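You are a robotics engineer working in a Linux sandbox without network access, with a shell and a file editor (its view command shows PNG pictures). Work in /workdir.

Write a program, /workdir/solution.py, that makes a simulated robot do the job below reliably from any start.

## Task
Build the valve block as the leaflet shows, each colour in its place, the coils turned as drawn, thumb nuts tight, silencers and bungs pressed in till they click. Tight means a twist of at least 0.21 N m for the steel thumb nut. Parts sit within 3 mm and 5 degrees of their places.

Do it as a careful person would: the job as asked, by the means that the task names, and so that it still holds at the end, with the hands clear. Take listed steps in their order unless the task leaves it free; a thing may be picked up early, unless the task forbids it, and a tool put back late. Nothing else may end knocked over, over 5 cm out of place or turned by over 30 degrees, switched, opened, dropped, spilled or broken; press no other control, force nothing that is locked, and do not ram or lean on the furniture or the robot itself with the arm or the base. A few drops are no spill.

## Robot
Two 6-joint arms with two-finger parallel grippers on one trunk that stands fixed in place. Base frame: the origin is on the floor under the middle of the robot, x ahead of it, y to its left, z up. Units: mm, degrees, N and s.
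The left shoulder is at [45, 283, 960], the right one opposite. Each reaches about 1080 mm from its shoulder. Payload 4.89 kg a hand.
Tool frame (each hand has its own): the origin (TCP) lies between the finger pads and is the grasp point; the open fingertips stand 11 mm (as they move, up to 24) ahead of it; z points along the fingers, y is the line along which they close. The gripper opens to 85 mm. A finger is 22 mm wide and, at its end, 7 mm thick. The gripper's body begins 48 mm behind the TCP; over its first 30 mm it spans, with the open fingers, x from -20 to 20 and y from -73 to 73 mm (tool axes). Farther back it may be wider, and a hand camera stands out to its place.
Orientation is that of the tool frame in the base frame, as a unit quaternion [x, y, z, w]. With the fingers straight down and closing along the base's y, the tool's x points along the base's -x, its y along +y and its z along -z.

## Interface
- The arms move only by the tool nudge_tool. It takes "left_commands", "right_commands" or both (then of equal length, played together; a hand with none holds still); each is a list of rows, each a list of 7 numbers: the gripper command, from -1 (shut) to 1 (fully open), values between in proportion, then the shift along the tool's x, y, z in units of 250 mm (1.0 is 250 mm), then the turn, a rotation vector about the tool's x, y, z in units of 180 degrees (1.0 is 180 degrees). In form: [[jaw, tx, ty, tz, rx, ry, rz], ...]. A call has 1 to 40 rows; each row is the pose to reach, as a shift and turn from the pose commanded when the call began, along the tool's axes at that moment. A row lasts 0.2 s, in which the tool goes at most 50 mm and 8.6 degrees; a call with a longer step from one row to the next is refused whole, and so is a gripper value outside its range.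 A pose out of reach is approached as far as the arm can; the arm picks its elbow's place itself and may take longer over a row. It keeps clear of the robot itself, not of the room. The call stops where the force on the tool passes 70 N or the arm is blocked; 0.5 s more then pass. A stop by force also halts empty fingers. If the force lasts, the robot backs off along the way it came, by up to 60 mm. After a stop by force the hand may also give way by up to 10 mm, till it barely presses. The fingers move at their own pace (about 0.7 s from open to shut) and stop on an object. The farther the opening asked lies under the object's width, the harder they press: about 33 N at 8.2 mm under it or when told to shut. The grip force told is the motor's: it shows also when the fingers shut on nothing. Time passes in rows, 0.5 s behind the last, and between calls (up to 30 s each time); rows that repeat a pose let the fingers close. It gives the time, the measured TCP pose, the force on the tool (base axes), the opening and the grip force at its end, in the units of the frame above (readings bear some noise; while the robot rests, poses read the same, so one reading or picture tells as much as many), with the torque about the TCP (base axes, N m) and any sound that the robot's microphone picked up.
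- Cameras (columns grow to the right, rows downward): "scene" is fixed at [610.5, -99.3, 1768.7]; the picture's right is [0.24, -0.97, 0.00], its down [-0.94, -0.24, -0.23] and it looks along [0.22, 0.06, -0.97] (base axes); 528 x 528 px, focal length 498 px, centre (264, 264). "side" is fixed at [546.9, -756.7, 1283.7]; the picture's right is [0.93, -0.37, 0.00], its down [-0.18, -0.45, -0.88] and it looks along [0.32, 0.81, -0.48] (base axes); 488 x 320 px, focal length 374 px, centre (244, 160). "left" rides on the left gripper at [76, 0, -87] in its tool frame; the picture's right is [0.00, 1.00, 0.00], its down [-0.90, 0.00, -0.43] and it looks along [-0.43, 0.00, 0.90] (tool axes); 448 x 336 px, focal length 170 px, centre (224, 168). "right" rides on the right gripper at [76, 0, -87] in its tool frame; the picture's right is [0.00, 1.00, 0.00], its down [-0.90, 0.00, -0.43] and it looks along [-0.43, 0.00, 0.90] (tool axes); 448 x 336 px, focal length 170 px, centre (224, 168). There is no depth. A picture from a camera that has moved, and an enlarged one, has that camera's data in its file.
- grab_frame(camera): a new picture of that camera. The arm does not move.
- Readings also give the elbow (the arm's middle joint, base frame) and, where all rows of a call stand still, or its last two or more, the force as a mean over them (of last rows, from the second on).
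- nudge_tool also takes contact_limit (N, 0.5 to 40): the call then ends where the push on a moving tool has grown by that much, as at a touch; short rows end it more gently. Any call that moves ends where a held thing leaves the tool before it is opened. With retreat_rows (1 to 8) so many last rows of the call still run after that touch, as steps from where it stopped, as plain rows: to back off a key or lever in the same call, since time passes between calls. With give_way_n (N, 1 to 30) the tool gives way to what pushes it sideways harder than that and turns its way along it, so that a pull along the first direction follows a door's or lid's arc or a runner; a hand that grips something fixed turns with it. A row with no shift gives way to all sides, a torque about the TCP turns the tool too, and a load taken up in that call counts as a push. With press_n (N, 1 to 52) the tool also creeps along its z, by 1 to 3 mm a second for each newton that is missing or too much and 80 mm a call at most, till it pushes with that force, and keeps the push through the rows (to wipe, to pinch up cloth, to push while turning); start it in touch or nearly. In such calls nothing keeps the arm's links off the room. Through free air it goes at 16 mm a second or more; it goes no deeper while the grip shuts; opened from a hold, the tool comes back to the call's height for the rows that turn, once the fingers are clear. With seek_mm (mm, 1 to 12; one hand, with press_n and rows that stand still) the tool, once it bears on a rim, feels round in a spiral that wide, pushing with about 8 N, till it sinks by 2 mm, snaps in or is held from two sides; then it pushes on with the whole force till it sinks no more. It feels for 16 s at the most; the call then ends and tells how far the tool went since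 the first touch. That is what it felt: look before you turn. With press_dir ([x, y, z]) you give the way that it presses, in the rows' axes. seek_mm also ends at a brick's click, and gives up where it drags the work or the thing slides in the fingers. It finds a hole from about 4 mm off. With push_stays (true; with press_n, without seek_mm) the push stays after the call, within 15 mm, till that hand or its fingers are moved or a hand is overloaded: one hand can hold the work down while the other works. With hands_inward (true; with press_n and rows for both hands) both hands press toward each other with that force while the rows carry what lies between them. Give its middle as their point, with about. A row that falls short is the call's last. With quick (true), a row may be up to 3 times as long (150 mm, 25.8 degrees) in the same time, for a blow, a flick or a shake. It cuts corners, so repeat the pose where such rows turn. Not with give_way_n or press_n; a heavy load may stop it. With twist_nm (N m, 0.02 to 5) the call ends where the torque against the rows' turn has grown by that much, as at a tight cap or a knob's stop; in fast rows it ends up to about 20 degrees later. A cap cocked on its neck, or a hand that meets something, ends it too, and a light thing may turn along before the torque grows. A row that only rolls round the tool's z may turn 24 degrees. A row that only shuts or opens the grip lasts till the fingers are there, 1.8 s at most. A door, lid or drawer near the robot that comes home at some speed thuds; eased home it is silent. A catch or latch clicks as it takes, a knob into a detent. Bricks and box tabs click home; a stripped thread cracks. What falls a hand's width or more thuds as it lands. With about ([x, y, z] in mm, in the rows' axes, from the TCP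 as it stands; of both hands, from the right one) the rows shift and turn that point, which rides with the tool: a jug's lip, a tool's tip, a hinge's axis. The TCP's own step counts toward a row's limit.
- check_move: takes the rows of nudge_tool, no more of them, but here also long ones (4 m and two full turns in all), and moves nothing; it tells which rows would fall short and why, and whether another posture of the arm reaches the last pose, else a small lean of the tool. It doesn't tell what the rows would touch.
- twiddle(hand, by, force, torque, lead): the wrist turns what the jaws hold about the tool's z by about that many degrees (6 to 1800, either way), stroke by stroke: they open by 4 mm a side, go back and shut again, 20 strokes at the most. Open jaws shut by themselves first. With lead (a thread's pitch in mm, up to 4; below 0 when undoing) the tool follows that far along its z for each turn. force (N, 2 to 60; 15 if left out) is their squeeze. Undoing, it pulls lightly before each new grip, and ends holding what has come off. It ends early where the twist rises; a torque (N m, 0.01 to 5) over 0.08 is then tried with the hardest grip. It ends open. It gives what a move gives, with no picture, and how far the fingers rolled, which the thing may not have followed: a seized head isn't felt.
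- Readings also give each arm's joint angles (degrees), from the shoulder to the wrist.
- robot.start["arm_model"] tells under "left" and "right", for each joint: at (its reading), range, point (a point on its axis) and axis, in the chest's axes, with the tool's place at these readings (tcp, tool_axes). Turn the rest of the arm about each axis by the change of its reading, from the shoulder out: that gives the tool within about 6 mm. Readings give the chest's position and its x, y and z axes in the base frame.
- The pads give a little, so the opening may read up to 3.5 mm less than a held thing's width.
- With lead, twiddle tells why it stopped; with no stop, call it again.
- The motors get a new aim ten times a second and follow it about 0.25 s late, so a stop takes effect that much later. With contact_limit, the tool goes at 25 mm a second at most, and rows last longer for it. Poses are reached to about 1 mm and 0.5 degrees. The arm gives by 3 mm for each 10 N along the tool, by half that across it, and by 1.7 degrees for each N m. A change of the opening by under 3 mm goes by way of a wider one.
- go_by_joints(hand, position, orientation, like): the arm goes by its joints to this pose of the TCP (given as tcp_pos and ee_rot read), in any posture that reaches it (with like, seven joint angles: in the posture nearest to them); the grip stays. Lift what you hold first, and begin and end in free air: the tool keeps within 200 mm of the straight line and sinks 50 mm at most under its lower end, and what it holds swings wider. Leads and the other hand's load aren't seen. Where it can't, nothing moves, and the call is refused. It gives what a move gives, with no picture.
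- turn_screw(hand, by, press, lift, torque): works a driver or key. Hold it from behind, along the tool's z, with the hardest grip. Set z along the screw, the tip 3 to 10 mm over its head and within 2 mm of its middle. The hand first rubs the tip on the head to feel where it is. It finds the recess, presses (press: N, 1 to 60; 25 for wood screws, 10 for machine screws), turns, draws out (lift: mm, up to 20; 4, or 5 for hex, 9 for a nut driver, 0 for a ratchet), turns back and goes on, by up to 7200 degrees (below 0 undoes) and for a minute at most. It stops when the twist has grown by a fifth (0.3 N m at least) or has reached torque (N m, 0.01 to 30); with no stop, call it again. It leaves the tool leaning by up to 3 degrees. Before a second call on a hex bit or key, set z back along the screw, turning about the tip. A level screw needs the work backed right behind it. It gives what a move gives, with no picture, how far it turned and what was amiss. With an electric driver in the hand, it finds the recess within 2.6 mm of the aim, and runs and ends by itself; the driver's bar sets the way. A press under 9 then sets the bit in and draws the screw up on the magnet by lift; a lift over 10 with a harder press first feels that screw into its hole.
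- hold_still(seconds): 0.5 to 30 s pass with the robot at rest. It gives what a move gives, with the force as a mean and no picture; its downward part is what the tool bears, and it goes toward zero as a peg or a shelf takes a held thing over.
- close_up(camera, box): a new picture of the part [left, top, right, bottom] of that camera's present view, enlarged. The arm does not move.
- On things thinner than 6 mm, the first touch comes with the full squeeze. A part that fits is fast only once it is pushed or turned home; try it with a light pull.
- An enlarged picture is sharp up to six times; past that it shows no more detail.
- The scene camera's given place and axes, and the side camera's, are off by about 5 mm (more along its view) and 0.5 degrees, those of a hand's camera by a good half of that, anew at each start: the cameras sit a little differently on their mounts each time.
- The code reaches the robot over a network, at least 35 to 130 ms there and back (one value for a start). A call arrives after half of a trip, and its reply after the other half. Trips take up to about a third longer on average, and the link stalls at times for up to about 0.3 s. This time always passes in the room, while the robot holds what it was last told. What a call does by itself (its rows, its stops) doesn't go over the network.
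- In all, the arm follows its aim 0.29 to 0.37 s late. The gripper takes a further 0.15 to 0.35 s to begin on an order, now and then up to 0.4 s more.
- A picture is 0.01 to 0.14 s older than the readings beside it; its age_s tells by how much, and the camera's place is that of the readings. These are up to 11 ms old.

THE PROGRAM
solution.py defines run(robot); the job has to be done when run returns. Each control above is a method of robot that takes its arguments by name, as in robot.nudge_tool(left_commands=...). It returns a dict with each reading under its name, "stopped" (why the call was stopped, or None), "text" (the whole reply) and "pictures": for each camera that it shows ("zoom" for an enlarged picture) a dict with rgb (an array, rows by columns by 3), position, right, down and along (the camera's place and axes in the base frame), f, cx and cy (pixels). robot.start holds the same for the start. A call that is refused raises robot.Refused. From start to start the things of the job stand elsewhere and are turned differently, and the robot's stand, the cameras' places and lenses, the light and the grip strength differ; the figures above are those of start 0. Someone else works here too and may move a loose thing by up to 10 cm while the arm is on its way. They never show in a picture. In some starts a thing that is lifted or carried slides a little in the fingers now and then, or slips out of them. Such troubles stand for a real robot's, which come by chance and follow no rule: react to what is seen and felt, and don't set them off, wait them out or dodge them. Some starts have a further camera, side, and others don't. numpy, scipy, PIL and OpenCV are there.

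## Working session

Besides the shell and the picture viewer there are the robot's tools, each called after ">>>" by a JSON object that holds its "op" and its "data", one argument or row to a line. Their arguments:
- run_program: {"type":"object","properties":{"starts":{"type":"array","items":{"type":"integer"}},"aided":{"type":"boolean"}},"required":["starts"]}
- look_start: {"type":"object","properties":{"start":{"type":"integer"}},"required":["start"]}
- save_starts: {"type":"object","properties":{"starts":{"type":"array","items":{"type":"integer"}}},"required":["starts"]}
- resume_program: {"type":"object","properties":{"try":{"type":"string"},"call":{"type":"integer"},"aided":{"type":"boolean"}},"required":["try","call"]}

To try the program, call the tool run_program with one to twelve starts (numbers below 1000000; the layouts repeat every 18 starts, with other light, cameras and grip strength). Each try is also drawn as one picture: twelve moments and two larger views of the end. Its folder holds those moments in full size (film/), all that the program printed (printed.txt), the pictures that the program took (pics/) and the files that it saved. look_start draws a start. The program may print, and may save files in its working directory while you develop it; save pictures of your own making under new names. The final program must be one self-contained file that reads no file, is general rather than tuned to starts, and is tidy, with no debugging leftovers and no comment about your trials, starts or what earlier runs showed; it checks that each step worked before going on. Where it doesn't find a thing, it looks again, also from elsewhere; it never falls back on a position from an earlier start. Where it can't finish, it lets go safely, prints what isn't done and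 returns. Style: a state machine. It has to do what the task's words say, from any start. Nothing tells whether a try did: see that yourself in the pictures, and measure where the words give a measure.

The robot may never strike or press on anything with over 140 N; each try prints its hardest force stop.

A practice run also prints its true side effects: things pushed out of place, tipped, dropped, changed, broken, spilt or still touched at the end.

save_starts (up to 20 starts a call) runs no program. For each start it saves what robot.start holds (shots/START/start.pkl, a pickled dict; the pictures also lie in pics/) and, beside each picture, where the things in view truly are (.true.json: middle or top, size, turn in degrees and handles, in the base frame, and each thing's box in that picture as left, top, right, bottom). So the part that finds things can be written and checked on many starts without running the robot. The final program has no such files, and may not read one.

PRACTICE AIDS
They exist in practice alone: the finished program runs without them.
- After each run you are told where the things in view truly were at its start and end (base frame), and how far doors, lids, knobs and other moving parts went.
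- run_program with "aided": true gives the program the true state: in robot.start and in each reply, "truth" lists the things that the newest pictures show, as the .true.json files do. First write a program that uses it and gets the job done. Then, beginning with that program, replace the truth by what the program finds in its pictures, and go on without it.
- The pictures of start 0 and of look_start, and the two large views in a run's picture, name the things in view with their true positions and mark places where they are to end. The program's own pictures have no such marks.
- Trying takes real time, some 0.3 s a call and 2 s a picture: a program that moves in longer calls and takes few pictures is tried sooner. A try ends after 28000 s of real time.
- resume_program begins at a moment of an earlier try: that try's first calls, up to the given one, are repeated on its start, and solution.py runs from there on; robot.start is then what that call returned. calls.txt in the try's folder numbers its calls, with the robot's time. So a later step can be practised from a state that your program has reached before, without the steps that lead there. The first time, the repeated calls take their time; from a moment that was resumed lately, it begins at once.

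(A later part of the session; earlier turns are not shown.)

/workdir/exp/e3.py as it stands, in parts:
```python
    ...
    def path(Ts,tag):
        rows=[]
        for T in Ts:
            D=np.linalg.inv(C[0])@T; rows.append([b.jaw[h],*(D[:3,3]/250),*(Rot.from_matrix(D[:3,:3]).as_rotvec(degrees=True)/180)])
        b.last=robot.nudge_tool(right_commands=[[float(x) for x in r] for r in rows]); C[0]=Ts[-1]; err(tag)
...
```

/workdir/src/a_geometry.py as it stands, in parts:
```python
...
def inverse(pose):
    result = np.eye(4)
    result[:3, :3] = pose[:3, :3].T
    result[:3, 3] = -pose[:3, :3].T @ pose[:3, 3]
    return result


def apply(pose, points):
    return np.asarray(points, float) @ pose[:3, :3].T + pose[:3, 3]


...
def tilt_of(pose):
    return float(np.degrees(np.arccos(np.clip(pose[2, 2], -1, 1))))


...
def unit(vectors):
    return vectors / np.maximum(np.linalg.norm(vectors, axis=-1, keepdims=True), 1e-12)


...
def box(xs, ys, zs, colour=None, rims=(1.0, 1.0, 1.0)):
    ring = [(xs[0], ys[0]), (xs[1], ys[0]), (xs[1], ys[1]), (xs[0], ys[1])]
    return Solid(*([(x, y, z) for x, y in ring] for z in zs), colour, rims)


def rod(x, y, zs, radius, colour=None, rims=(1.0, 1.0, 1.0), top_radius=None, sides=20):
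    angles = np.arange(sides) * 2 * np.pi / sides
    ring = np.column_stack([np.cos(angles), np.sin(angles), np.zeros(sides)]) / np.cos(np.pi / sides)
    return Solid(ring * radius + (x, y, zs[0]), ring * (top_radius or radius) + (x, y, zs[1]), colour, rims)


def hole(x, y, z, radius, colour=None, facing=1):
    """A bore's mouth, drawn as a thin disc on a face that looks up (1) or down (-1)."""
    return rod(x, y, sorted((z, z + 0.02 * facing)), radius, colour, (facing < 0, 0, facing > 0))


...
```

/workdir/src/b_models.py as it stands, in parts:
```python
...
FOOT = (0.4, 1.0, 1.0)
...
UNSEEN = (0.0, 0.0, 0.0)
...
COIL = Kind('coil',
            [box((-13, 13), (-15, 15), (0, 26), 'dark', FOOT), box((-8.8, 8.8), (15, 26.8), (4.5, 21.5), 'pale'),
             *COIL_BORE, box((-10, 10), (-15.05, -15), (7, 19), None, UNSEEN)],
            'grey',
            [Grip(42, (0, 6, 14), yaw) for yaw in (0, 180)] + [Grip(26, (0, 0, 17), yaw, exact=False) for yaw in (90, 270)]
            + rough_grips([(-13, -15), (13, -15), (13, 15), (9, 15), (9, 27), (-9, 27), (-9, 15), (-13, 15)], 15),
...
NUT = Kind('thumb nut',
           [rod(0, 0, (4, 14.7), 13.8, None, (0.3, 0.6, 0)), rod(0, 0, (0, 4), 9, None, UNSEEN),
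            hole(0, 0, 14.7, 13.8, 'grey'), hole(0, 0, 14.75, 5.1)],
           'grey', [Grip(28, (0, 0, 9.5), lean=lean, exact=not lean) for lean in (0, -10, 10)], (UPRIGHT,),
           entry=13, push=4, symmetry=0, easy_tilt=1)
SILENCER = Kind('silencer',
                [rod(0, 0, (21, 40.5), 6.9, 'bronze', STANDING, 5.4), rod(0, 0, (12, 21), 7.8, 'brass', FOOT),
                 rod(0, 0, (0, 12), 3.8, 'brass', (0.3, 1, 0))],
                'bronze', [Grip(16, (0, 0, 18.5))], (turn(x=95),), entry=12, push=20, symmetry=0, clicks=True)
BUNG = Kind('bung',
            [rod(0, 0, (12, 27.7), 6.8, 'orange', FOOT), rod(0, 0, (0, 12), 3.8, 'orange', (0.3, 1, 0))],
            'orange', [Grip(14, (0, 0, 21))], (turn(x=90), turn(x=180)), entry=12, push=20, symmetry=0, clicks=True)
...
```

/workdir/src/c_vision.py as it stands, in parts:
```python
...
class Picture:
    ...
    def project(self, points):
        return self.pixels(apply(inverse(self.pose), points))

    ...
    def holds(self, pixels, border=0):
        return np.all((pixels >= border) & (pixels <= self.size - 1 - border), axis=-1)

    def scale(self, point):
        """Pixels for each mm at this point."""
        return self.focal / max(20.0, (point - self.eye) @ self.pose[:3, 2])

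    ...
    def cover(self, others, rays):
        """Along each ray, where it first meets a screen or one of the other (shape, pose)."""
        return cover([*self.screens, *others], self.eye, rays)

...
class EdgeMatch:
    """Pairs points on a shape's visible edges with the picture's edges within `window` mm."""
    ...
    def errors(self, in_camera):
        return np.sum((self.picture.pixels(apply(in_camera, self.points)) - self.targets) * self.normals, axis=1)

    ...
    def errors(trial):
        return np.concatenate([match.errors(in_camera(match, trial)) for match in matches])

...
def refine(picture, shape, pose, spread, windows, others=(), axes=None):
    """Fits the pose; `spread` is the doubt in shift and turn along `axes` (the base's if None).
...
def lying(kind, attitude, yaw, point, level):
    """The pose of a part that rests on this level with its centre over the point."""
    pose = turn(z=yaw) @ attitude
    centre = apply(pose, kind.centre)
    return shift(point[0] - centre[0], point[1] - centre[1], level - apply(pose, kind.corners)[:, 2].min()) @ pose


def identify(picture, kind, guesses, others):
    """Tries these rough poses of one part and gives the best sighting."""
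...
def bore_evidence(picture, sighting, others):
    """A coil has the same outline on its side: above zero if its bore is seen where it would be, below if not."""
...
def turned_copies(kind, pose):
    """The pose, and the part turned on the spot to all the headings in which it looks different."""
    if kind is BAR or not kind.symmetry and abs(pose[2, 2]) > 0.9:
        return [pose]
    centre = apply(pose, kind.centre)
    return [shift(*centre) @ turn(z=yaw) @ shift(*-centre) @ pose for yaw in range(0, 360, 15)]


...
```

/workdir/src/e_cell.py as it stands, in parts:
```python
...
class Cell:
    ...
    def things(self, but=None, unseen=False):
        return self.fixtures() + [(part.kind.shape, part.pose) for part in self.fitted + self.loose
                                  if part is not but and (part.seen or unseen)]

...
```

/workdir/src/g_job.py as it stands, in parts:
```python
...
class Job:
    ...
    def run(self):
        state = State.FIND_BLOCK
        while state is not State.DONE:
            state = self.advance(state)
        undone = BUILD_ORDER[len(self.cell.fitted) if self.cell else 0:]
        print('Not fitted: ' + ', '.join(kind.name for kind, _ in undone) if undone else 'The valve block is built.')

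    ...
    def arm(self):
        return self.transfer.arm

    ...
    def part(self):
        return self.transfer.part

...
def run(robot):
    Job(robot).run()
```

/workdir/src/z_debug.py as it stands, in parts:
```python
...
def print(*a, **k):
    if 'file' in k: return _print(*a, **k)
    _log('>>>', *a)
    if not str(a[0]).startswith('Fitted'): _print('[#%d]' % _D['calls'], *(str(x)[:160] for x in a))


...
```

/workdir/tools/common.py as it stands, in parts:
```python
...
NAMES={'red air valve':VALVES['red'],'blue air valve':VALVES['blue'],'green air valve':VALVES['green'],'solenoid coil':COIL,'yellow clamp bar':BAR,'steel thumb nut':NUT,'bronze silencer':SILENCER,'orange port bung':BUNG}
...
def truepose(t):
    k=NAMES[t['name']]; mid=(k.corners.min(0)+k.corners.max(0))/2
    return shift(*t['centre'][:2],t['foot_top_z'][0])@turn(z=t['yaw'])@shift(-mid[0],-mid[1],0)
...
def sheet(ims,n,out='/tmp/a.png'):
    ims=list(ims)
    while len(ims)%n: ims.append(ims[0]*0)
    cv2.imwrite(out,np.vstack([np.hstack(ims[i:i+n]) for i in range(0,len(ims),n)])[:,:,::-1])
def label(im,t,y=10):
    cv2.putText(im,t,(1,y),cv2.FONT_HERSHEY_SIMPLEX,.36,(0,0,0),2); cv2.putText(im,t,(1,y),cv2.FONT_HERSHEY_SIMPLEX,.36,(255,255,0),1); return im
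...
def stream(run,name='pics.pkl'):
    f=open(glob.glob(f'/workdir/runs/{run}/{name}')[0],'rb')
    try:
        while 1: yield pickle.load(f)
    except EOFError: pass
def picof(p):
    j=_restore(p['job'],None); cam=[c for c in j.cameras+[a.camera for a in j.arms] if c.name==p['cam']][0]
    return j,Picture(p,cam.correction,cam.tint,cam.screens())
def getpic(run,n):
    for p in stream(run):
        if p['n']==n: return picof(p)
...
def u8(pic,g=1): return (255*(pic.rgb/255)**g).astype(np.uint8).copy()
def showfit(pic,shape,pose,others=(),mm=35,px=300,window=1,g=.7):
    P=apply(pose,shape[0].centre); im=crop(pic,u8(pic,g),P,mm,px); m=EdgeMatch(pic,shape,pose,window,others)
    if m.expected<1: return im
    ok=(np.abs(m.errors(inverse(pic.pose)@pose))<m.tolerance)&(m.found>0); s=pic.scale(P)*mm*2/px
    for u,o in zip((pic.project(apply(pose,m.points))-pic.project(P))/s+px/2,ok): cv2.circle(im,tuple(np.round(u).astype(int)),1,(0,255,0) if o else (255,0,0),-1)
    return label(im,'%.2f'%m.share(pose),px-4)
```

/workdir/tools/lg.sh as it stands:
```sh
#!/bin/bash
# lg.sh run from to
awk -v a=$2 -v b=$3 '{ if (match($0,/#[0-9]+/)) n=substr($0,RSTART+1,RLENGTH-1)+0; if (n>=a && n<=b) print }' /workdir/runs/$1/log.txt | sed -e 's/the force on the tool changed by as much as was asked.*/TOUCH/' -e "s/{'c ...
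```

```bash
cd /workdir; tools/lg.sh 011_start12 251 251; tools/lg.sh 011_start12 58 58 | grep see;  tools/lg.sh 011_start12 318 362 170 | grep -v "go_by"; cat > /tmp/a.py <<'E'
exec(open('/workdir/tools/common.py').read())
ims=[]
for n,P in((251,[886.3,-207.4,753]),(58,[886.3,-207.4,753]),(270,[633,-63,753])):
  j,pic=getpic('011_start12',n)
  oth=j.cell.things(but=min(j.cell.loose,key=lambda p:np.linalg.norm(p.centre-P)))
  for att in COIL.attitudes[:3]:
    s=identify(pic,COIL,turned_copies(COIL,lying(COIL,att,0,P,j.cell.level)),oth)
    ims.append(label(showfit(pic,COIL.shape,s.pose,oth,px=260),'%d %.2f %.2f'%(n,s.colours,bore_evidence(pic,s,oth))))
sheet(ims,3)
E
python /tmp/a.py
```

```text
 #251 pic right
 truth [827.0, -195.0, 813.0] -45.0 0 [800.0, 826.0]
 see coil [ 885.8 -210.2 739.9] 134.7 tilt 0 0.92 0.48 False
 see coil [ 876.4 -216.4 752.9] 44.1 tilt 90 0.89 0.62 True
 see coil [ 894.5 -199.4 752.9] 41.7 tilt 90 0.88 0.55 True
 see coil [ 871.4 -218.1 766.7] -45.4 tilt 90 0.85 0.56 True
== GRASP #251 t445 real 645 coil right w46 tilt 21/21 cost 23.1 [ 876.4 -216.4 752.9] [ 572.8 -119.1 752.9] [-19.7 10.8 20.9]
 see coil [ 885.5 -207.5 739.9] 145.8 tilt 0 0.83 0.40 False
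 see coil [ 891.5 -216.4 752.9] 133.9 tilt 90 0.76 0.74 True
 see coil [ 873.1 -198.3 752.9] 137.5 tilt 90 0.75 0.55 False
 see coil [ 891.8 -216. 766.7] 62.6 tilt 90 0.68 0.31 False
 see coil [ 885.5 -207.5 739.9] 145.8 tilt 0 0.85 0.40 False
 see coil [ 891.5 -216.4 752.9] 133.9 tilt 90 0.75 0.74 True
 see coil [ 876.5 -200.9 752.9] 134.6 tilt 90 0.83 0.45 False
 see thumb nut [ 891.3 -205.8 739.9] 0.0 tilt 0 0.78 0.34 False
== INSERT #318 t596 real 816
 #319 pic right
 truth [807.0, -183.0, 863.0] -45.0 5 [848.0, 878.0]
 held [ 0.4 0.7 -10.4 -0.1 9.3 0.2] share 0.52 off goal [ 0.6 0.9 30.5 -0.1 9.5 0.1]
 #320 nudge r 4 t598 [743.2, -119.4, 923.2] F [-0.4, 0.5, -1.5] w 24.0 
 #321 nudge r 3 t600 [739.5, -116.2, 893.3] F [-1.1, -0.1, -0.6] w 24.0 
 #323 nudge r 3 t602 [739.1, -115.7, 875.0] F [0.5, 0.5, -1.7] w 24.0 
 #324 pic right
 truth [805.0, -182.0, 860.0] -45.0 4 [847.0, 873.0]
 held [-0.5 -0.3 0. -0. 0. 0. ] share 0.51 off goal [-0.6 0.1 27.2 0.2 0. 0.2]
 #325 nudge r 9 t604 [739.1, -116.1, 873.2] F [0.1, -0.9, -1.2] w 24.0 CL ["stopped in row 3 (right hand): TOUCH
 #326 nudge r 6 t606 [739.8, -116.6, 866.3] F [-1.0, -2.6, -0.1] w 24.0 {'press_n': 4} 
 #327 nudge r 3 t607 [739.3, -116.4, 874.0] F [0.1, 0.2, -1.1] w 24.0 
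 #328 pic right
 truth [805.0, -183.0, 858.0] -45.0 4 [846.0, 871.0]
 held [-0. 0.1 -0. 0. -0. -0. ] share 0.50 off goal [-0. -0.2 26.2 0.2 0. 0.1]
 #329 nudge r 3 t609 [739.6, -116.4, 874.2] F [0.1, 0.6, -1.8] w 24.0 
 #330 pic right
 truth [806.0, -183.0, 859.0] -45.0 4 [846.0, 871.0]
 held [ 0.1 0. 0. 0. -0. -0. ] share 0.53 off goal [ 0.2 0.1 26.4 0.2 0. 0.1]
 #331 nudge r 9 t613 [740.4, -116.5, 851.8] F [-1.1, 0.2, 0.7] w 24.0 CL ["stopped in row 9 (right hand): TOUCH
== PRESS_HOME #331 t613 real 841
 #332 nudge r 6 t614 [740.1, -116.3, 851.8] F [-1.3, -1.6, 8.7] w 24.0 {'press_n': 8} 
 #333 nudge r 5 t616 [740.1, -116.3, 851.8] F [0.2, -0.8, -0.4] w 24.0 {'press_n': 1.5} 
 #334 nudge r 6 t618 [740.1, -116.3, 851.8] F [-2.2, -1.2, 9.5] w 24.0 {'press_n': 12.0} 
 #335 nudge r 5 t620 [740.1, -116.3, 851.8] F [-0.8, 0.2, 0.5] w 24.0 {'press_n': 1.5} 
>>> PRESS_HOME: the clamp bar does not go home
== RECOVER #335 t620 real 852
 #336 hold_ r 0 t622 [740.2, -116.4, 852.1] F [-0.8, -0.1, 0.8] w 24.0 
== CARRY #336 t622 real 854
 #337 nudge r 4 t623 [740.4, -116.2, 892.8] F [0.0, 0.3, -0.4] w 24.0 
 #338 nudge r 7 t625 [983.1, -214.7, 893.0] F [-0.6, -0.3, -1.7] w 24.0 
== PUT_DOWN #339 t626 real 860
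 #340 nudge r 6 t628 [982.5, -212.9, 801.5] F [0.2, 0.1, -1.0] w 24.0 
 #341 nudge r 9 t631 [982.5, -212.2, 779.6] F [-0.2, -0.1, 0.7] w 24.0 CL ["stopped in row 9 (right hand): TOUCH
 #342 nudge r 1 t632 [982.5, -212.2, 779.7] F [0.6, -0.4, -0.2] w 33.1 
 #343 nudge r 5 t634 [981.8, -211.8, 828.5] F [0.6, -0.1, -0.1] w 33.1 
== CHOOSE #343 t634 real 868
== APPROACH #343 t634 real 870 clamp bar right w24 tilt 22/22 cost 9.8 [1049.1 -279.4 753.9] [ 806.6 -182.6 825.9] [-89.6 0. 26.4]
 #344 nudge r 4 t638 [984.7, -216.0, 845.6] F [0.1, -0.8, 0.1] w 33.1 
 #345 pic right
 truth [1049.0, -279.0, 758.0] -45.0 0 [754.0, 762.0]
 see clamp bar [1049.2 -277.9 753.9] -45.2 tilt 0 1.00 0.96 True
== GRASP #345 t638 real 874 clamp bar right w24 tilt 22/22 cost 9.9 [1049.2 -277.9 753.9] [ 806.6 -182.6 825.9] [-89.6 0. 26.4]
 #346 nudge r 3 t640 [986.0, -214.4, 839.7] F [-0.6, 0.0, 0.4] w 33.1 
 #348 nudge r 2 t642 [986.1, -214.3, 841.7] F [-0.2, 1.5, -0.7] w 33.1 
 #349 nudge r 18 t646 [985.7, -214.3, 780.4] F [0.4, 0.4, -0.4] w 33.1 CL 
 #350 nudge r 1 t648 [985.7, -214.2, 780.5] F [-0.9, -0.4, 0.2] w 23.9 
== CARRY #350 t648 real 882
 #351 nudge r 6 t650 [983.1, -214.8, 894.3] F [0.6, 1.1, -1.9] w 23.9 
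 #352 nudge r 7 t652 [741.2, -120.5, 895.0] F [-1.2, -0.1, -0.5] w 23.9 
== INSERT #353 t653 real 889
 #354 pic right
 truth [807.0, -183.0, 867.0] -45.0 3 [857.0, 877.0]
 held [ 2.9 0.8 -6.4 0.1 2.6 -0.1] share 0.90 off goal [ 2.8 0.8 34.5 -0.2 2.7 0. ]
 #355 nudge r 3 t655 [739.5, -117.0, 882.1] F [1.2, -0.1, -1.4] w 23.9 
 #356 pic right
 truth [804.0, -182.0, 859.0] -45.0 0 [854.0, 864.0]
 held [ 0.3 -0.2 0. 0. -0. -0. ] share 0.87 off goal [ 0.3 -0. 27.2 0.2 0.2 0. ]
 #357 nudge r 9 t657 [740.0, -118.2, 872.3] F [2.3, -4.3, -1.5] w 23.9 CL ["stopped in row 4 (right hand): TOUCH
== PRESS_HOME #357 t657 real 895
 #358 nudge r 6 t659 [740.2, -118.1, 862.4] F [3.3, -2.6, -0.2] w 23.9 {'press_n': 8} 
 #359 nudge r 5 t660 [740.2, -118.1, 862.3] F [2.8, -2.6, 0.8] w 23.9 {'press_n': 1.5} 
 #360 nudge r 6 t662 [740.5, -118.1, 852.6] F [2.6, -5.4, 12.1] w 23.9 {'press_n': 12.0} 
 #361 nudge r 5 t664 [740.4, -118.1, 852.6] F [3.9, -2.9, 0.1] w 23.9 {'press_n': 1.5} 
 #362 nudge r 1 t666 [740.4, -118.1, 852.6] F [0.1, 0.1, -0.3] w 33.2 
== CHECK_SEAT #362 t666 real 913
```

View /tmp/a.png

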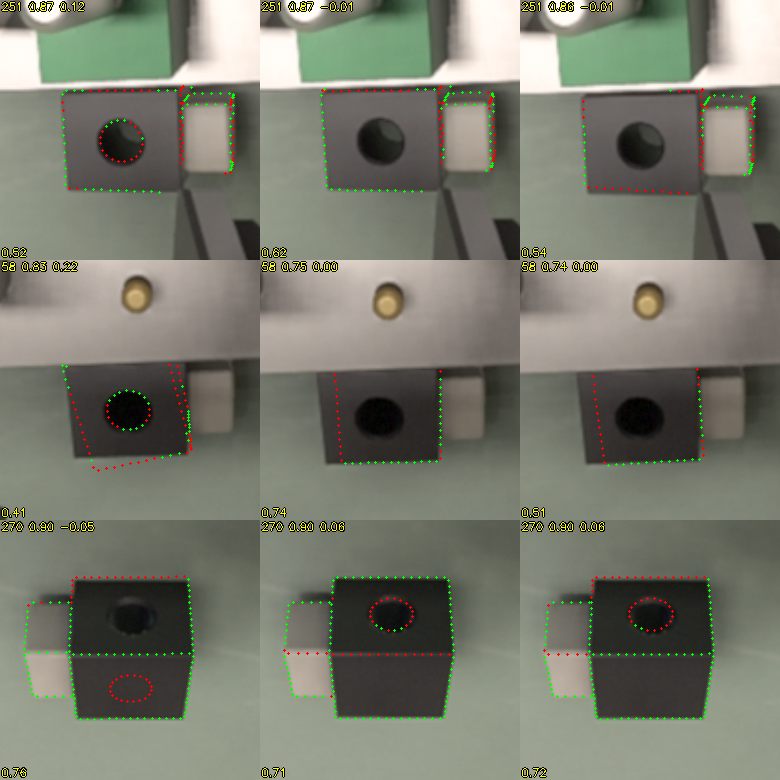

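```bash
cd /workdir; tools/lg.sh 011_start12 386 420 230 | grep -v "go_by"; tools/lg.sh 011_start12 508 545 170 | grep -v "go_by"; cat > /tmp/a.py <<'E'
exec(open('/workdir/tools/common.py').read())
L=[]
for run in('011_start0','011_start4','011_start7','011_start12'):
 for p in stream(run):
  if p['job'] and p['n']>40 and p['truth']:
    j,pic=None,None
    for t in p['truth']:
      if t['name']=='solenoid coil' and t['tilt']==0:
        if pic is None: j,pic=picof(p)
        T=truepose(t); c=apply(T,(0,-15,13)); f=unit(pic.eye-c)@-T[:3,1]
        g=np.dstack(np.meshgrid(np.linspace(-13,13,156),np.linspace(26,0,156))); P=apply(T,np.dstack([g[...,0],0*g[...,0]-15,g[...,1]])); u=pic.project(P).astype(np.float32)
        if f>.2 and pic.holds(u).all() and pic.cover([],(c-pic.eye)[None])[0]>1: L.append((f*pic.scale(c),label(cv2.remap(u8(pic,.8),u[...,0],u[...,1],cv2.INTER_LINEAR),'%s %d %s'%(run[9:],p['n'],p['cam']))))
L.sort(key=lambda a:-a[0]); print(len(L),[round(a[0],1) for a in L[:24]])
sheet([a[1] for a in L[:48:2]],8)
E
python /tmp/a.py
```

```text
 #386 nudge r 3 t705 [727.8, -106.2, 879.5] F [-1.3, 0.5, 0.0] w 27.6 
 #388 nudge r 2 t707 [728.7, -106.8, 880.7] F [0.0, 0.3, -0.7] w 27.6 
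 #389 pic right
 truth [729.0, -107.0, 863.0] -112.0 3 [854.0, 871.0]
 held [-0. -0. 0. 0. 0. 0.] share 0.99 off goal [-0.1 -0.4 18.6 0.1 0. -0.1]
 #390 nudge r 6 t708 [729.8, -107.6, 871.8] F [0.4, -1.5, -0.6] w 27.6 CL ["stopped in row 4 (right hand): TOUCH
== TIGHTEN #390 t708 real 966
 #391 nudge r 6 t710 [730.1, -107.2, 872.0] F [-0.3, -2.9, 2.7] w 27.6 {'press_n': 4} 
 #392 twidd r 0 t777 [730.7, -108.6, 862.5] F [-0.3, -0.5, 0.0] w 40.9 {'by': 1800, 'torque': 0.315} ['fingers rolled: 990.0', 'strokes: 7']
 #393 nudge r 2 t778 [731.9, -107.4, 862.8] F [-0.8, 0.5, 0.4] w 40.9 
 #394 twidd r 0 t843 [731.4, -108.7, 861.2] F [0.6, 0.7, -0.5] w 39.8 {'by': 1800, 'torque': 0.315} ['fingers rolled: 900.0', 'strokes: 6']
 #395 nudge r 2 t844 [732.1, -107.8, 861.0] F [0.6, -0.2, -0.5] w 39.8 
 #396 twidd r 0 t881 [731.6, -109.4, 858.6] F [-0.5, 0.1, -0.3] w 41.2 {'by': 1800, 'torque': 0.315} ['fingers rolled: 301.0', 'strokes: 4', 'stopped: the twist at the wrist rose to the torque asked for']
 #397 nudge r 2 t882 [731.4, -107.9, 858.6] F [0.9, -0.4, -0.3] w 41.2 
== CHECK_SEAT #397 t882 real 1215
 #398 nudge r 5 t884 [732.1, -108.4, 903.7] F [0.0, 0.5, 0.3] w 41.2 
 #399 nudge r 1 t885 [732.2, -108.3, 903.8] F [0.3, -0.4, -0.1] w 41.2 
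 #400 pic right
 truth [731.0, -109.0, 842.0] 179.0 0 [834.0, 849.0]
 seat [0.5 0.2 0. 0. 0. 0. ] 0.53
>>> Fitted: thumb nut
== CHOOSE #400 t885 real 1218
== APPROACH #400 t885 real 1219 thumb nut right w28 tilt 15/15 cost 6.6 [1011.3 -383.3 739.9] [ 636.6 -217.6 739.9] [-5.1 0. 28.6]
 #401 nudge r 15 t890 [1006.4, -382.3, 891.6] F [0.3, -0.5, -0.1] w 41.2 
 #403 nudge r 4 t892 [1006.9, -384.1, 846.0] F [0.1, 0.1, 0.0] w 37.2 
 #404 pic right
 truth [1010.0, -384.0, 747.0] 153.0 0 [740.0, 755.0]
 see thumb nut [1010.4 -383.2 739.9] 0.0 tilt 0 0.92 0.76 True
== GRASP #404 t892 real 1226 thumb nut right w28 tilt 15/15 cost 5.1 [1010.4 -383.2 739.9] [ 636.6 -217.6 739.9] [-5.1 0. 28.6]
 #405 nudge r 3 t894 [1005.8, -383.2, 841.2] F [0.3, -0.5, -0.8] w 37.2 
 #406 nudge r 20 t899 [1005.3, -383.6, 769.4] F [0.5, 0.4, 0.6] w 37.2 CL 
 #407 nudge r 1 t901 [1005.3, -383.6, 769.5] F [-0.2, -0.2, 0.2] w 28.1 
== CARRY #407 t901 real 1233
 #408 nudge r 8 t903 [1003.7, -384.7, 896.7] F [-0.2, 0.7, -0.4] w 0.2 
 #409 nudge r 11 t904 [1003.0, -384.7, 894.1] F [0.2, -0.5, -1.1] w 0.2 ['stopped in row 1 (right hand): the held thing left the tool; the commanded pose is now the measured one']
>>> CARRY: the right arm stopped short: stopped in row 1 (right hand): the held thing left the tool; the commanded pose is now the measured one
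== RECOVER #409 t904 real 1237
 #410 hold_ r 0 t906 [1003.2, -384.0, 896.8] F [0.8, 0.2, -0.2] w 0.2 
 #411 nudge r 1 t907 [1003.2, -384.0, 896.8] F [0.4, 0.0, -0.3] w 36.8 
== SURVEY #411 t907 real 1240
 #412 nudge r 18 t912 [329.1, -331.6, 1060.8] F [0.1, 0.4, -0.2] w 36.8 
 #414 pic scene
 see thumb nut [1010.5 -394.4 739.9] 0.0 tilt 0 0.92 0.83 True
== CHOOSE #414 t912 real 1245
== APPROACH #414 t912 real 1246 thumb nut right w28 tilt 15/15 cost 7.2 [1010.5 -394.4 739.9] [ 636.6 -217.6 739.9] [-5.1 0. 28.6]
 #415 nudge r 18 t918 [1003.8, -394.3, 892.6] F [0.5, 0.5, 0.2] w 36.8 
 #417 nudge r 4 t920 [1005.3, -395.2, 845.7] F [-0.4, 0.3, 0.4] w 36.8 
 #418 pic right
 truth [1009.0, -395.0, 747.0] 156.0 0 [740.0, 755.0]
 see thumb nut [1009.4 -393.6 739.9] 0.0 tilt 0 0.90 0.81 True
== GRASP #418 t920 real 1253 thumb nut right w28 tilt 15/15 cost 5.1 [1009.4 -393.6 739.9] [ 636.6 -217.6 739.9] [-5.1 0. 28.6]
 #419 nudge r 3 t923 [1004.0, -393.9, 841.0] F [-0.1, 0.3, 0.1] w 36.8 
 #420 nudge r 20 t928 [1004.4, -393.4, 767.9] F [0.2, 0.3, -0.2] w 36.8 CL 
 #508 pic right
 truth [744.0, -207.0, 881.0] -105.0 0 [867.0, 895.0]
 held [-0.1 0.7 -0. 0. 0. 0. ] share 0.78 off goal [ -0.8 0.9 108.9 0. 0.1 0. ]
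 #509 nudge r 6 t1249 [746.5, -207.2, 816.0] F [-0.7, -0.6, -0.3] w 14.0 
 #510 pic right
 truth [745.0, -208.0, 791.0] -105.0 0 [777.0, 805.0]
 held [-0.5 0.2 -0. 0. 0. 0. ] share 0.90 off goal [-0.2 0.2 18.5 0. 0.1 0. ]
 #511 nudge r 6 t1251 [746.4, -207.6, 803.3] F [-1.4, 0.0, -3.5] w 14.0 CL ["stopped in row 5 (right hand): TOUCH
== PRESS_HOME #511 t1251 real 1699
 #512 nudge r 6 t1253 [746.6, -207.4, 797.1] F [-4.8, -0.7, 19.3] w 14.0 {'press_n': 20} ['heard: snap']
 #513 nudge r 5 t1255 [746.6, -207.4, 797.2] F [0.4, -0.1, 0.1] w 14.0 {'press_n': 1.5} 
 #514 nudge r 1 t1257 [746.6, -207.4, 797.2] F [-0.6, 0.0, -0.6] w 23.6 
== CHECK_SEAT #514 t1257 real 1707
 #515 nudge r 5 t1259 [745.4, -206.9, 842.0] F [-0.3, 0.1, 0.4] w 23.6 
 #516 nudge r 1 t1260 [745.3, -207.0, 842.3] F [0.2, 0.5, -0.7] w 23.6 
 #517 pic right
 truth [745.0, -208.0, 772.0] -105.0 0 [758.0, 786.0]
 seat [-0.2 -0. 0. 0. 0. 0. ] 0.82
>>> Fitted: bung
== CHOOSE #517 t1260 real 1710
== APPROACH #517 t1260 real 1711 bung right w14 tilt 0/0 cost 1.5 [726.2 57.6 743.9] [ 782.6 -243.4 757.9] [-0. 0. 39.5]
 #518 nudge r 5 t1262 [744.7, -206.4, 892.0] F [-0.5, 0.4, 0.0] w 23.6 
 #519 nudge r 9 t1265 [727.4, 58.0, 891.3] F [-0.4, 0.2, -0.6] w 23.6 
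 #521 nudge r 4 t1268 [726.1, 58.2, 845.3] F [0.3, 0.2, 0.4] w 23.6 
 #522 pic right
 truth [725.0, 57.0, 758.0] -45.0 0 [744.0, 772.0]
 see bung [726. 57.8 743.9] 135.1 tilt 0 0.93 0.85 True
== GRASP #522 t1268 real 1718 bung right w14 tilt 0/0 cost 0.0 [726. 57.8 743.9] [ 782.6 -243.4 757.9] [-0. 0. 39.5]
 #523 nudge r 3 t1270 [725.7, 58.2, 839.2] F [0.1, 0.1, 0.1] w 23.6 
 #524 nudge r 16 t1274 [725.4, 57.4, 783.9] F [0.3, -0.7, 0.1] w 23.6 CL 
 #525 nudge r 1 t1275 [725.4, 57.4, 783.7] F [0.1, -0.3, 0.0] w 14.0 
== CARRY #525 t1275 real 1724
 #526 nudge r 8 t1277 [725.0, 58.0, 907.0] F [-0.5, -0.9, -0.7] w 14.0 
 #527 nudge r 20 t1282 [781.9, -185.4, 906.4] F [0.4, 0.1, -0.1] w 14.0 
 #528 nudge r 5 t1284 [783.3, -244.9, 907.0] F [-0.1, 0.3, 0.2] w 14.0 
== INSERT #529 t1285 real 1735
 #530 pic right
 truth [783.0, -243.0, 881.0] 135.0 0 [867.0, 895.0]
 held [ 2.5 -0.2 -7.1 0. 3.5 0. ] share 0.96 off goal [ 2.1 0.2 102.1 -0.1 3.6 -0. ]
 #531 nudge r 6 t1287 [783.9, -238.5, 823.4] F [0.2, 0.4, -0.2] w 14.0 
 #532 pic right
 truth [784.0, -239.0, 798.0] 135.0 4 [783.0, 813.0]
 held [-0.1 -0.1 0. 0. 0. 0. ] share 0.96 off goal [ 0.2 0. 18.8 0.3 -0. -0.1]
 #533 nudge r 7 t1289 [784.1, -238.1, 809.5] F [-0.3, 0.8, 0.4] w 14.0 CL ["stopped in row 6 (right hand): TOUCH
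== PRESS_HOME #533 t1289 real 1743
 #534 nudge r 6 t1291 [785.2, -237.7, 809.1] F [-1.4, 0.5, 19.2] w 14.0 {'press_n': 20} 
 #535 nudge r 5 t1293 [784.1, -237.8, 809.4] F [1.3, 0.9, 3.2] w 14.0 {'press_n': 1.5} 
 #536 nudge r 6 t1295 [785.5, -237.3, 807.8] F [-4.2, 2.4, 27.0] w 13.5 {'press_n': 30.0} 
 #537 nudge r 5 t1297 [784.3, -237.9, 808.2] F [0.4, 0.9, 2.4] w 13.5 {'press_n': 1.5} 
>>> PRESS_HOME: the bung does not go home
== RECOVER #537 t1297 real 1754
 #538 hold_ r 0 t1298 [784.2, -238.2, 808.2] F [1.0, 0.4, 3.3] w 13.5 
== CARRY #538 t1298 real 1756
 #539 nudge r 7 t1300 [783.9, -239.8, 912.6] F [1.0, 0.7, -0.1] w 13.5 
 #540 nudge r 20 t1305 [748.6, -13.4, 912.4] F [0.2, 1.5, 0.6] w 13.5 
 #541 nudge r 6 t1307 [724.6, 52.9, 911.9] F [0.4, -0.7, -0.4] w 13.5 
== PUT_DOWN #542 t1308 real 1769
 #543 nudge r 6 t1310 [724.8, 53.1, 816.2] F [0.2, -0.1, -0.2] w 13.5 
 #544 nudge r 9 t1312 [724.5, 53.6, 792.5] F [-0.8, 1.3, -0.1] w 13.5 CL ["stopped in row 9 (right hand): TOUCH
 #545 nudge r 1 t1314 [724.5, 53.5, 792.7] F [-0.3, -0.6, 0.6] w 23.6 
80 [np.float64(2.0), np.float64(2.0), np.float64(1.8), np.float64(1.5), np.float64(1.5), np.float64(1.4), np.float64(1.3), np.float64(1.3), np.float64(1.3), np.float64(1.2), np.float64(1.2), np.float64(1.2), np.float64(1.0), np.float64(1.0), np.float64(1.0), np.float64(1.0), np.float64(1.0), np.float64(1.0), np.float64(1.0), np.float64(1.0), np.float64(1.0), np.float64(1.0), np.float64(1.0), np.float64(1.0)]
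```

View /tmp/a.png

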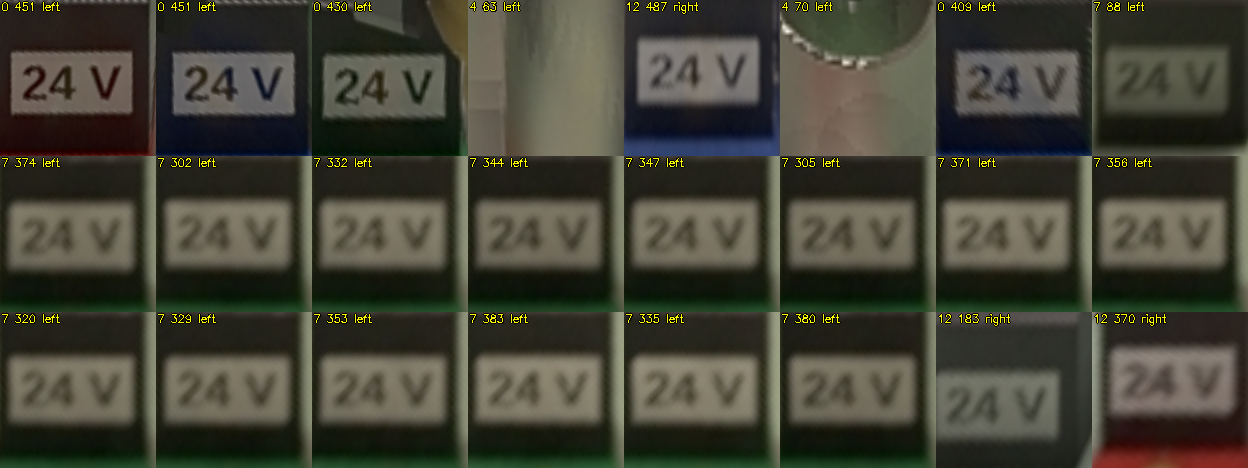

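```bash
cd /workdir; cat > tools/heldset.py <<'E'
exec(open('/workdir/tools/common.py').read())
def heldset(pre):
  for run in sorted(os.path.basename(r) for q in pre for r in glob.glob(f'/workdir/runs/{q}*')):
    for p in stream(run):
      if p['state']=='INSERT':
        j,pic=picof(p); k=j.part.kind; nom=inverse(j.transfer.tool)
        ts=[t for t in p['truth'] or [] if NAMES.get(t['name']) is k]
        t=min(ts,key=lambda t:np.linalg.norm(t['centre']-j.arm.pose[:3,3])) if ts else None
        yield run,p['n'],j,pic,k,nom,t
E
cat > /tmp/a.py <<'E'
exec(open('/workdir/tools/heldset.py').read())
ims={}; last=None
for run,n,j,pic,k,nom,t in heldset(['011']):
    mid=(k.corners.min(0)+k.corners.max(0))/2; e=j.arm.pose@nom
    if t:
        d=(t['centre']-apply(e,mid))@j.arm.pose[:3,:3]
        if np.abs(d).max()>1.7 or abs(t['tilt']-tilt_of(e))>1.2: print(run,n,k.name,d,t['tilt'],round(tilt_of(e),1))
    key=(k.name.split()[-1],run)
    if key not in ims and run in('011_start0','011_start12') and key[0]!='bar':
        pose,sh=refine(pic,k.shape,e,(1,1,0,0,0,1 if k.symmetry else 0),(2,1.5,1,.7))
        ims[key]=showfit(pic,k.shape,pose,mm=k.radius*1.15,px=280,window=.7,g=.85)
sheet([ims[k] for k in sorted(ims,key=lambda k:k[::-1])],5)
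E
python /tmp/a.py
```

```text
011_start12 71 red valve [ 0.83 -0.38  2.1 ] 1 0.2
011_start12 73 red valve [1.23 0.1  1.98] 1 1.1
011_start12 77 red valve [ 1.03 -0.25  2.48] 1 1.1
011_start12 81 red valve [ 0.89 -0.24  2.28] 1 1.1
011_start12 294 coil [1.02 0.12 0.46] 179 0.1
011_start12 296 coil [1.06 0.69 0.46] 179 0.3
011_start12 298 coil [0.63 0.42 1.06] 179 0.3
011_start12 300 coil [0.88 0.4  0.66] 179 0.1
011_start12 319 clamp bar [ 2.62 -0.19  7.42] 5 0.2
011_start12 324 clamp bar [ 2.65 -0.33  7.  ] 4 9.3
011_start12 328 clamp bar [ 3.11 -0.69  7.89] 4 9.3
011_start12 330 clamp bar [ 2.27 -0.19  7.47] 4 9.3
011_start12 354 clamp bar [ 0.87 -0.05  3.98] 3 0.3
011_start12 356 clamp bar [ 0.91 -0.81  4.55] 0 2.4
011_start4 142 blue valve [ 2.09 -0.07 -0.7 ] 0 0.1
```

View /tmp/a.png

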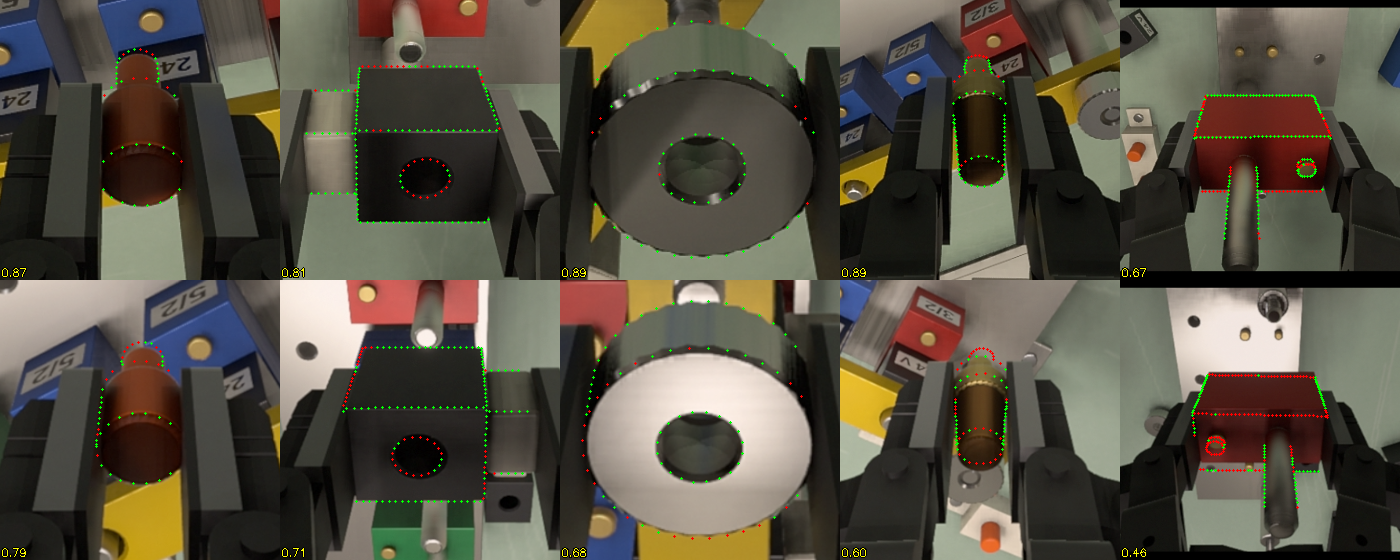

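```bash
cd /workdir; grep -h twidd runs/011*/log.txt | sed -e 's/.*t[0-9]* \[/[/' -e "s/{.*}//" | cut -c1-130; cat > /tmp/a.py <<'E'
exec(open('/workdir/tools/heldset.py').read())
S={}
for run,n,j,pic,k,nom,t in heldset(['011']): S.setdefault(k,[]).append((pic,j.arm.pose@nom,[]))
for run in('011_start0','011_start4','011_start7','011_start12'):
  c=0
  for p in stream(run):
    if p['state'] in('APPROACH','CHECK_SEAT'):
        j,pic=picof(p); k=j.part.kind
        if k in(NUT,BUNG,SILENCER) and j.part.seen and j.approaches<4: S[k].append((pic,j.part.pose,j.cell.things(but=j.part)))
def score(k,shape):
    r=[]
    for pic,e,o in S[k][:24]:
        pose,_=refine(pic,shape,e,(1,1,0,0,0,1 if k.symmetry else 0),(2,1,.7),o)
        m=EdgeMatch(pic,shape,pose,.7,o); err=m.errors(inverse(pic.pose)@pose)/pic.scale(pose[:3,3])
        r.append((m.found*np.exp(-(err/.35)**2)).sum()/m.expected)
    return np.mean(r),np.min(r)
M={NUT:(lambda a:[rod(0,0,(a[0],a[1]-.7),a[2],None,(.3,.6,0)),rod(0,0,(0,4),9,None,UNSEEN),hole(0,0,a[1],a[3],'grey'),hole(0,0,a[1]+.05,a[4])],[4,14.7,13.8,13.2,5.1]),
 BUNG:(lambda a:[rod(0,0,(a[0],a[1]-.7),a[2],'orange',(.4,1,0)),hole(0,0,a[1],a[3]),rod(0,0,(a[5],12),a[4],'orange',(.3,1,0))],[12,27.7,6.8,6.3,3.8,0.5]),
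 SILENCER:(lambda a:[rod(0,0,(21,a[0]-.7),a[1],'bronze',(0,1,0),a[2]),hole(0,0,a[0],a[3]),rod(0,0,(a[4],a[5]),a[6],'brass',FOOT),rod(0,0,(a[8],12),a[7],'brass',(.3,1,0))],[40.5,6.9,5.4,5,12,21,7.8,3.8,.5]),
 COIL:(lambda a:[box((-a[0],a[0]),(-a[1],a[1]),(0,a[2]),'dark',FOOT),box((-a[3],a[3]),(15,a[4]),(a[5],a[6])),hole(0,0,a[2],a[7])],[13,15,26,8.8,26.8,4.5,21.5,5.4])}
for k,(f,a) in M.items():
    a=np.array(a,float); b=score(k,f(a)); print(k.name,len(S[k]),'old',np.round(score(k,k.shape),2),'start',np.round(b,2))
    for st in(.4,.2,.2,.1):
        for i in range(len(a)):
            for s in(st,-st):
                c=a.copy(); c[i]+=s; v=score(k,f(c))
                if v[0]>b[0]+.001: a,b=c,v; break
    print('  ',a,np.round(b,2))
E
python /tmp/a.py
```

```text
[839.1, 106.2, 865.3] F [0.8, 0.5, -0.6] w 41.4  ['fingers rolled: 1000.0', 'strokes: 7']
[840.0, 106.2, 862.5] F [-0.4, 0.3, 0.3] w 41.2  ['fingers rolled: 900.0', 'strokes: 6']
[840.0, 105.7, 860.7] F [0.7, 1.1, 0.1] w 41.2  ['fingers rolled: 285.0', 'strokes: 4', 'stopped: the twist at the wrist rose to t
[839.6, -105.9, 865.8] F [0.4, 0.7, 0.5] w 41.5  ['fingers rolled: 1080.0', 'strokes: 7']
[839.5, -106.0, 864.5] F [-0.5, -0.2, 1.1] w 41.5  ['fingers rolled: 900.0', 'strokes: 6']
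[840.1, -106.0, 864.8] F [-0.1, 0.3, -0.5] w 41.5  ['fingers rolled: 224.0', 'strokes: 4', 'stopped: the twist at the wrist rose t
[730.7, -108.6, 862.5] F [-0.3, -0.5, 0.0] w 40.9  ['fingers rolled: 990.0', 'strokes: 7']
[731.4, -108.7, 861.2] F [0.6, 0.7, -0.5] w 39.8  ['fingers rolled: 900.0', 'strokes: 6']
[731.6, -109.4, 858.6] F [-0.5, 0.1, -0.3] w 41.2  ['fingers rolled: 301.0', 'strokes: 4', 'stopped: the twist at the wrist rose t
[881.8, -258.4, 865.3] F [-0.3, -0.2, -1.1] w 41.1  ['fingers rolled: 1000.0', 'strokes: 7']
[881.2, -258.6, 863.6] F [-0.5, -0.9, -0.7] w 41.1  ['fingers rolled: 900.0', 'strokes: 6']
[880.9, -258.9, 863.5] F [0.5, -0.5, 0.0] w 41.1  ['fingers rolled: 260.0', 'strokes: 4', 'stopped: the twist at the wrist rose to
[840.0, 106.1, 866.8] F [0.3, -0.5, 0.8] w 41.6  ['fingers rolled: 970.0', 'strokes: 6']
[839.7, 106.3, 865.3] F [0.7, 1.3, -0.4] w 41.6  ['fingers rolled: 900.0', 'strokes: 6']
[839.9, 105.8, 864.7] F [0.0, -0.9, 0.1] w 41.2  ['fingers rolled: 304.0', 'strokes: 4', 'stopped: the twist at the wrist rose to 
thumb nut 34 old [0.6  0.26] start [0.76 0.3 ]
   [ 4.4 14.9 13.8 13.2  5.1] [0.77 0.3 ]
bung 19 old [0.63 0.36] start [0.63 0.5 ]
   [12.4 27.9  6.8  6.1  3.8  0.7] [0.68 0.48]
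silencer 16 old [0.62 0.41] start [0.6  0.38]
   [40.3  6.8  5.4  5.3 12.4 20.5  7.8  3.7  0.9] [0.67 0.4 ]
coil 40 old [0.55 0.42] start [0.55 0.42]
   [12.8 14.7 25.8  8.4 26.4  4.5 21.6  6.3] [0.77 0.73]
```

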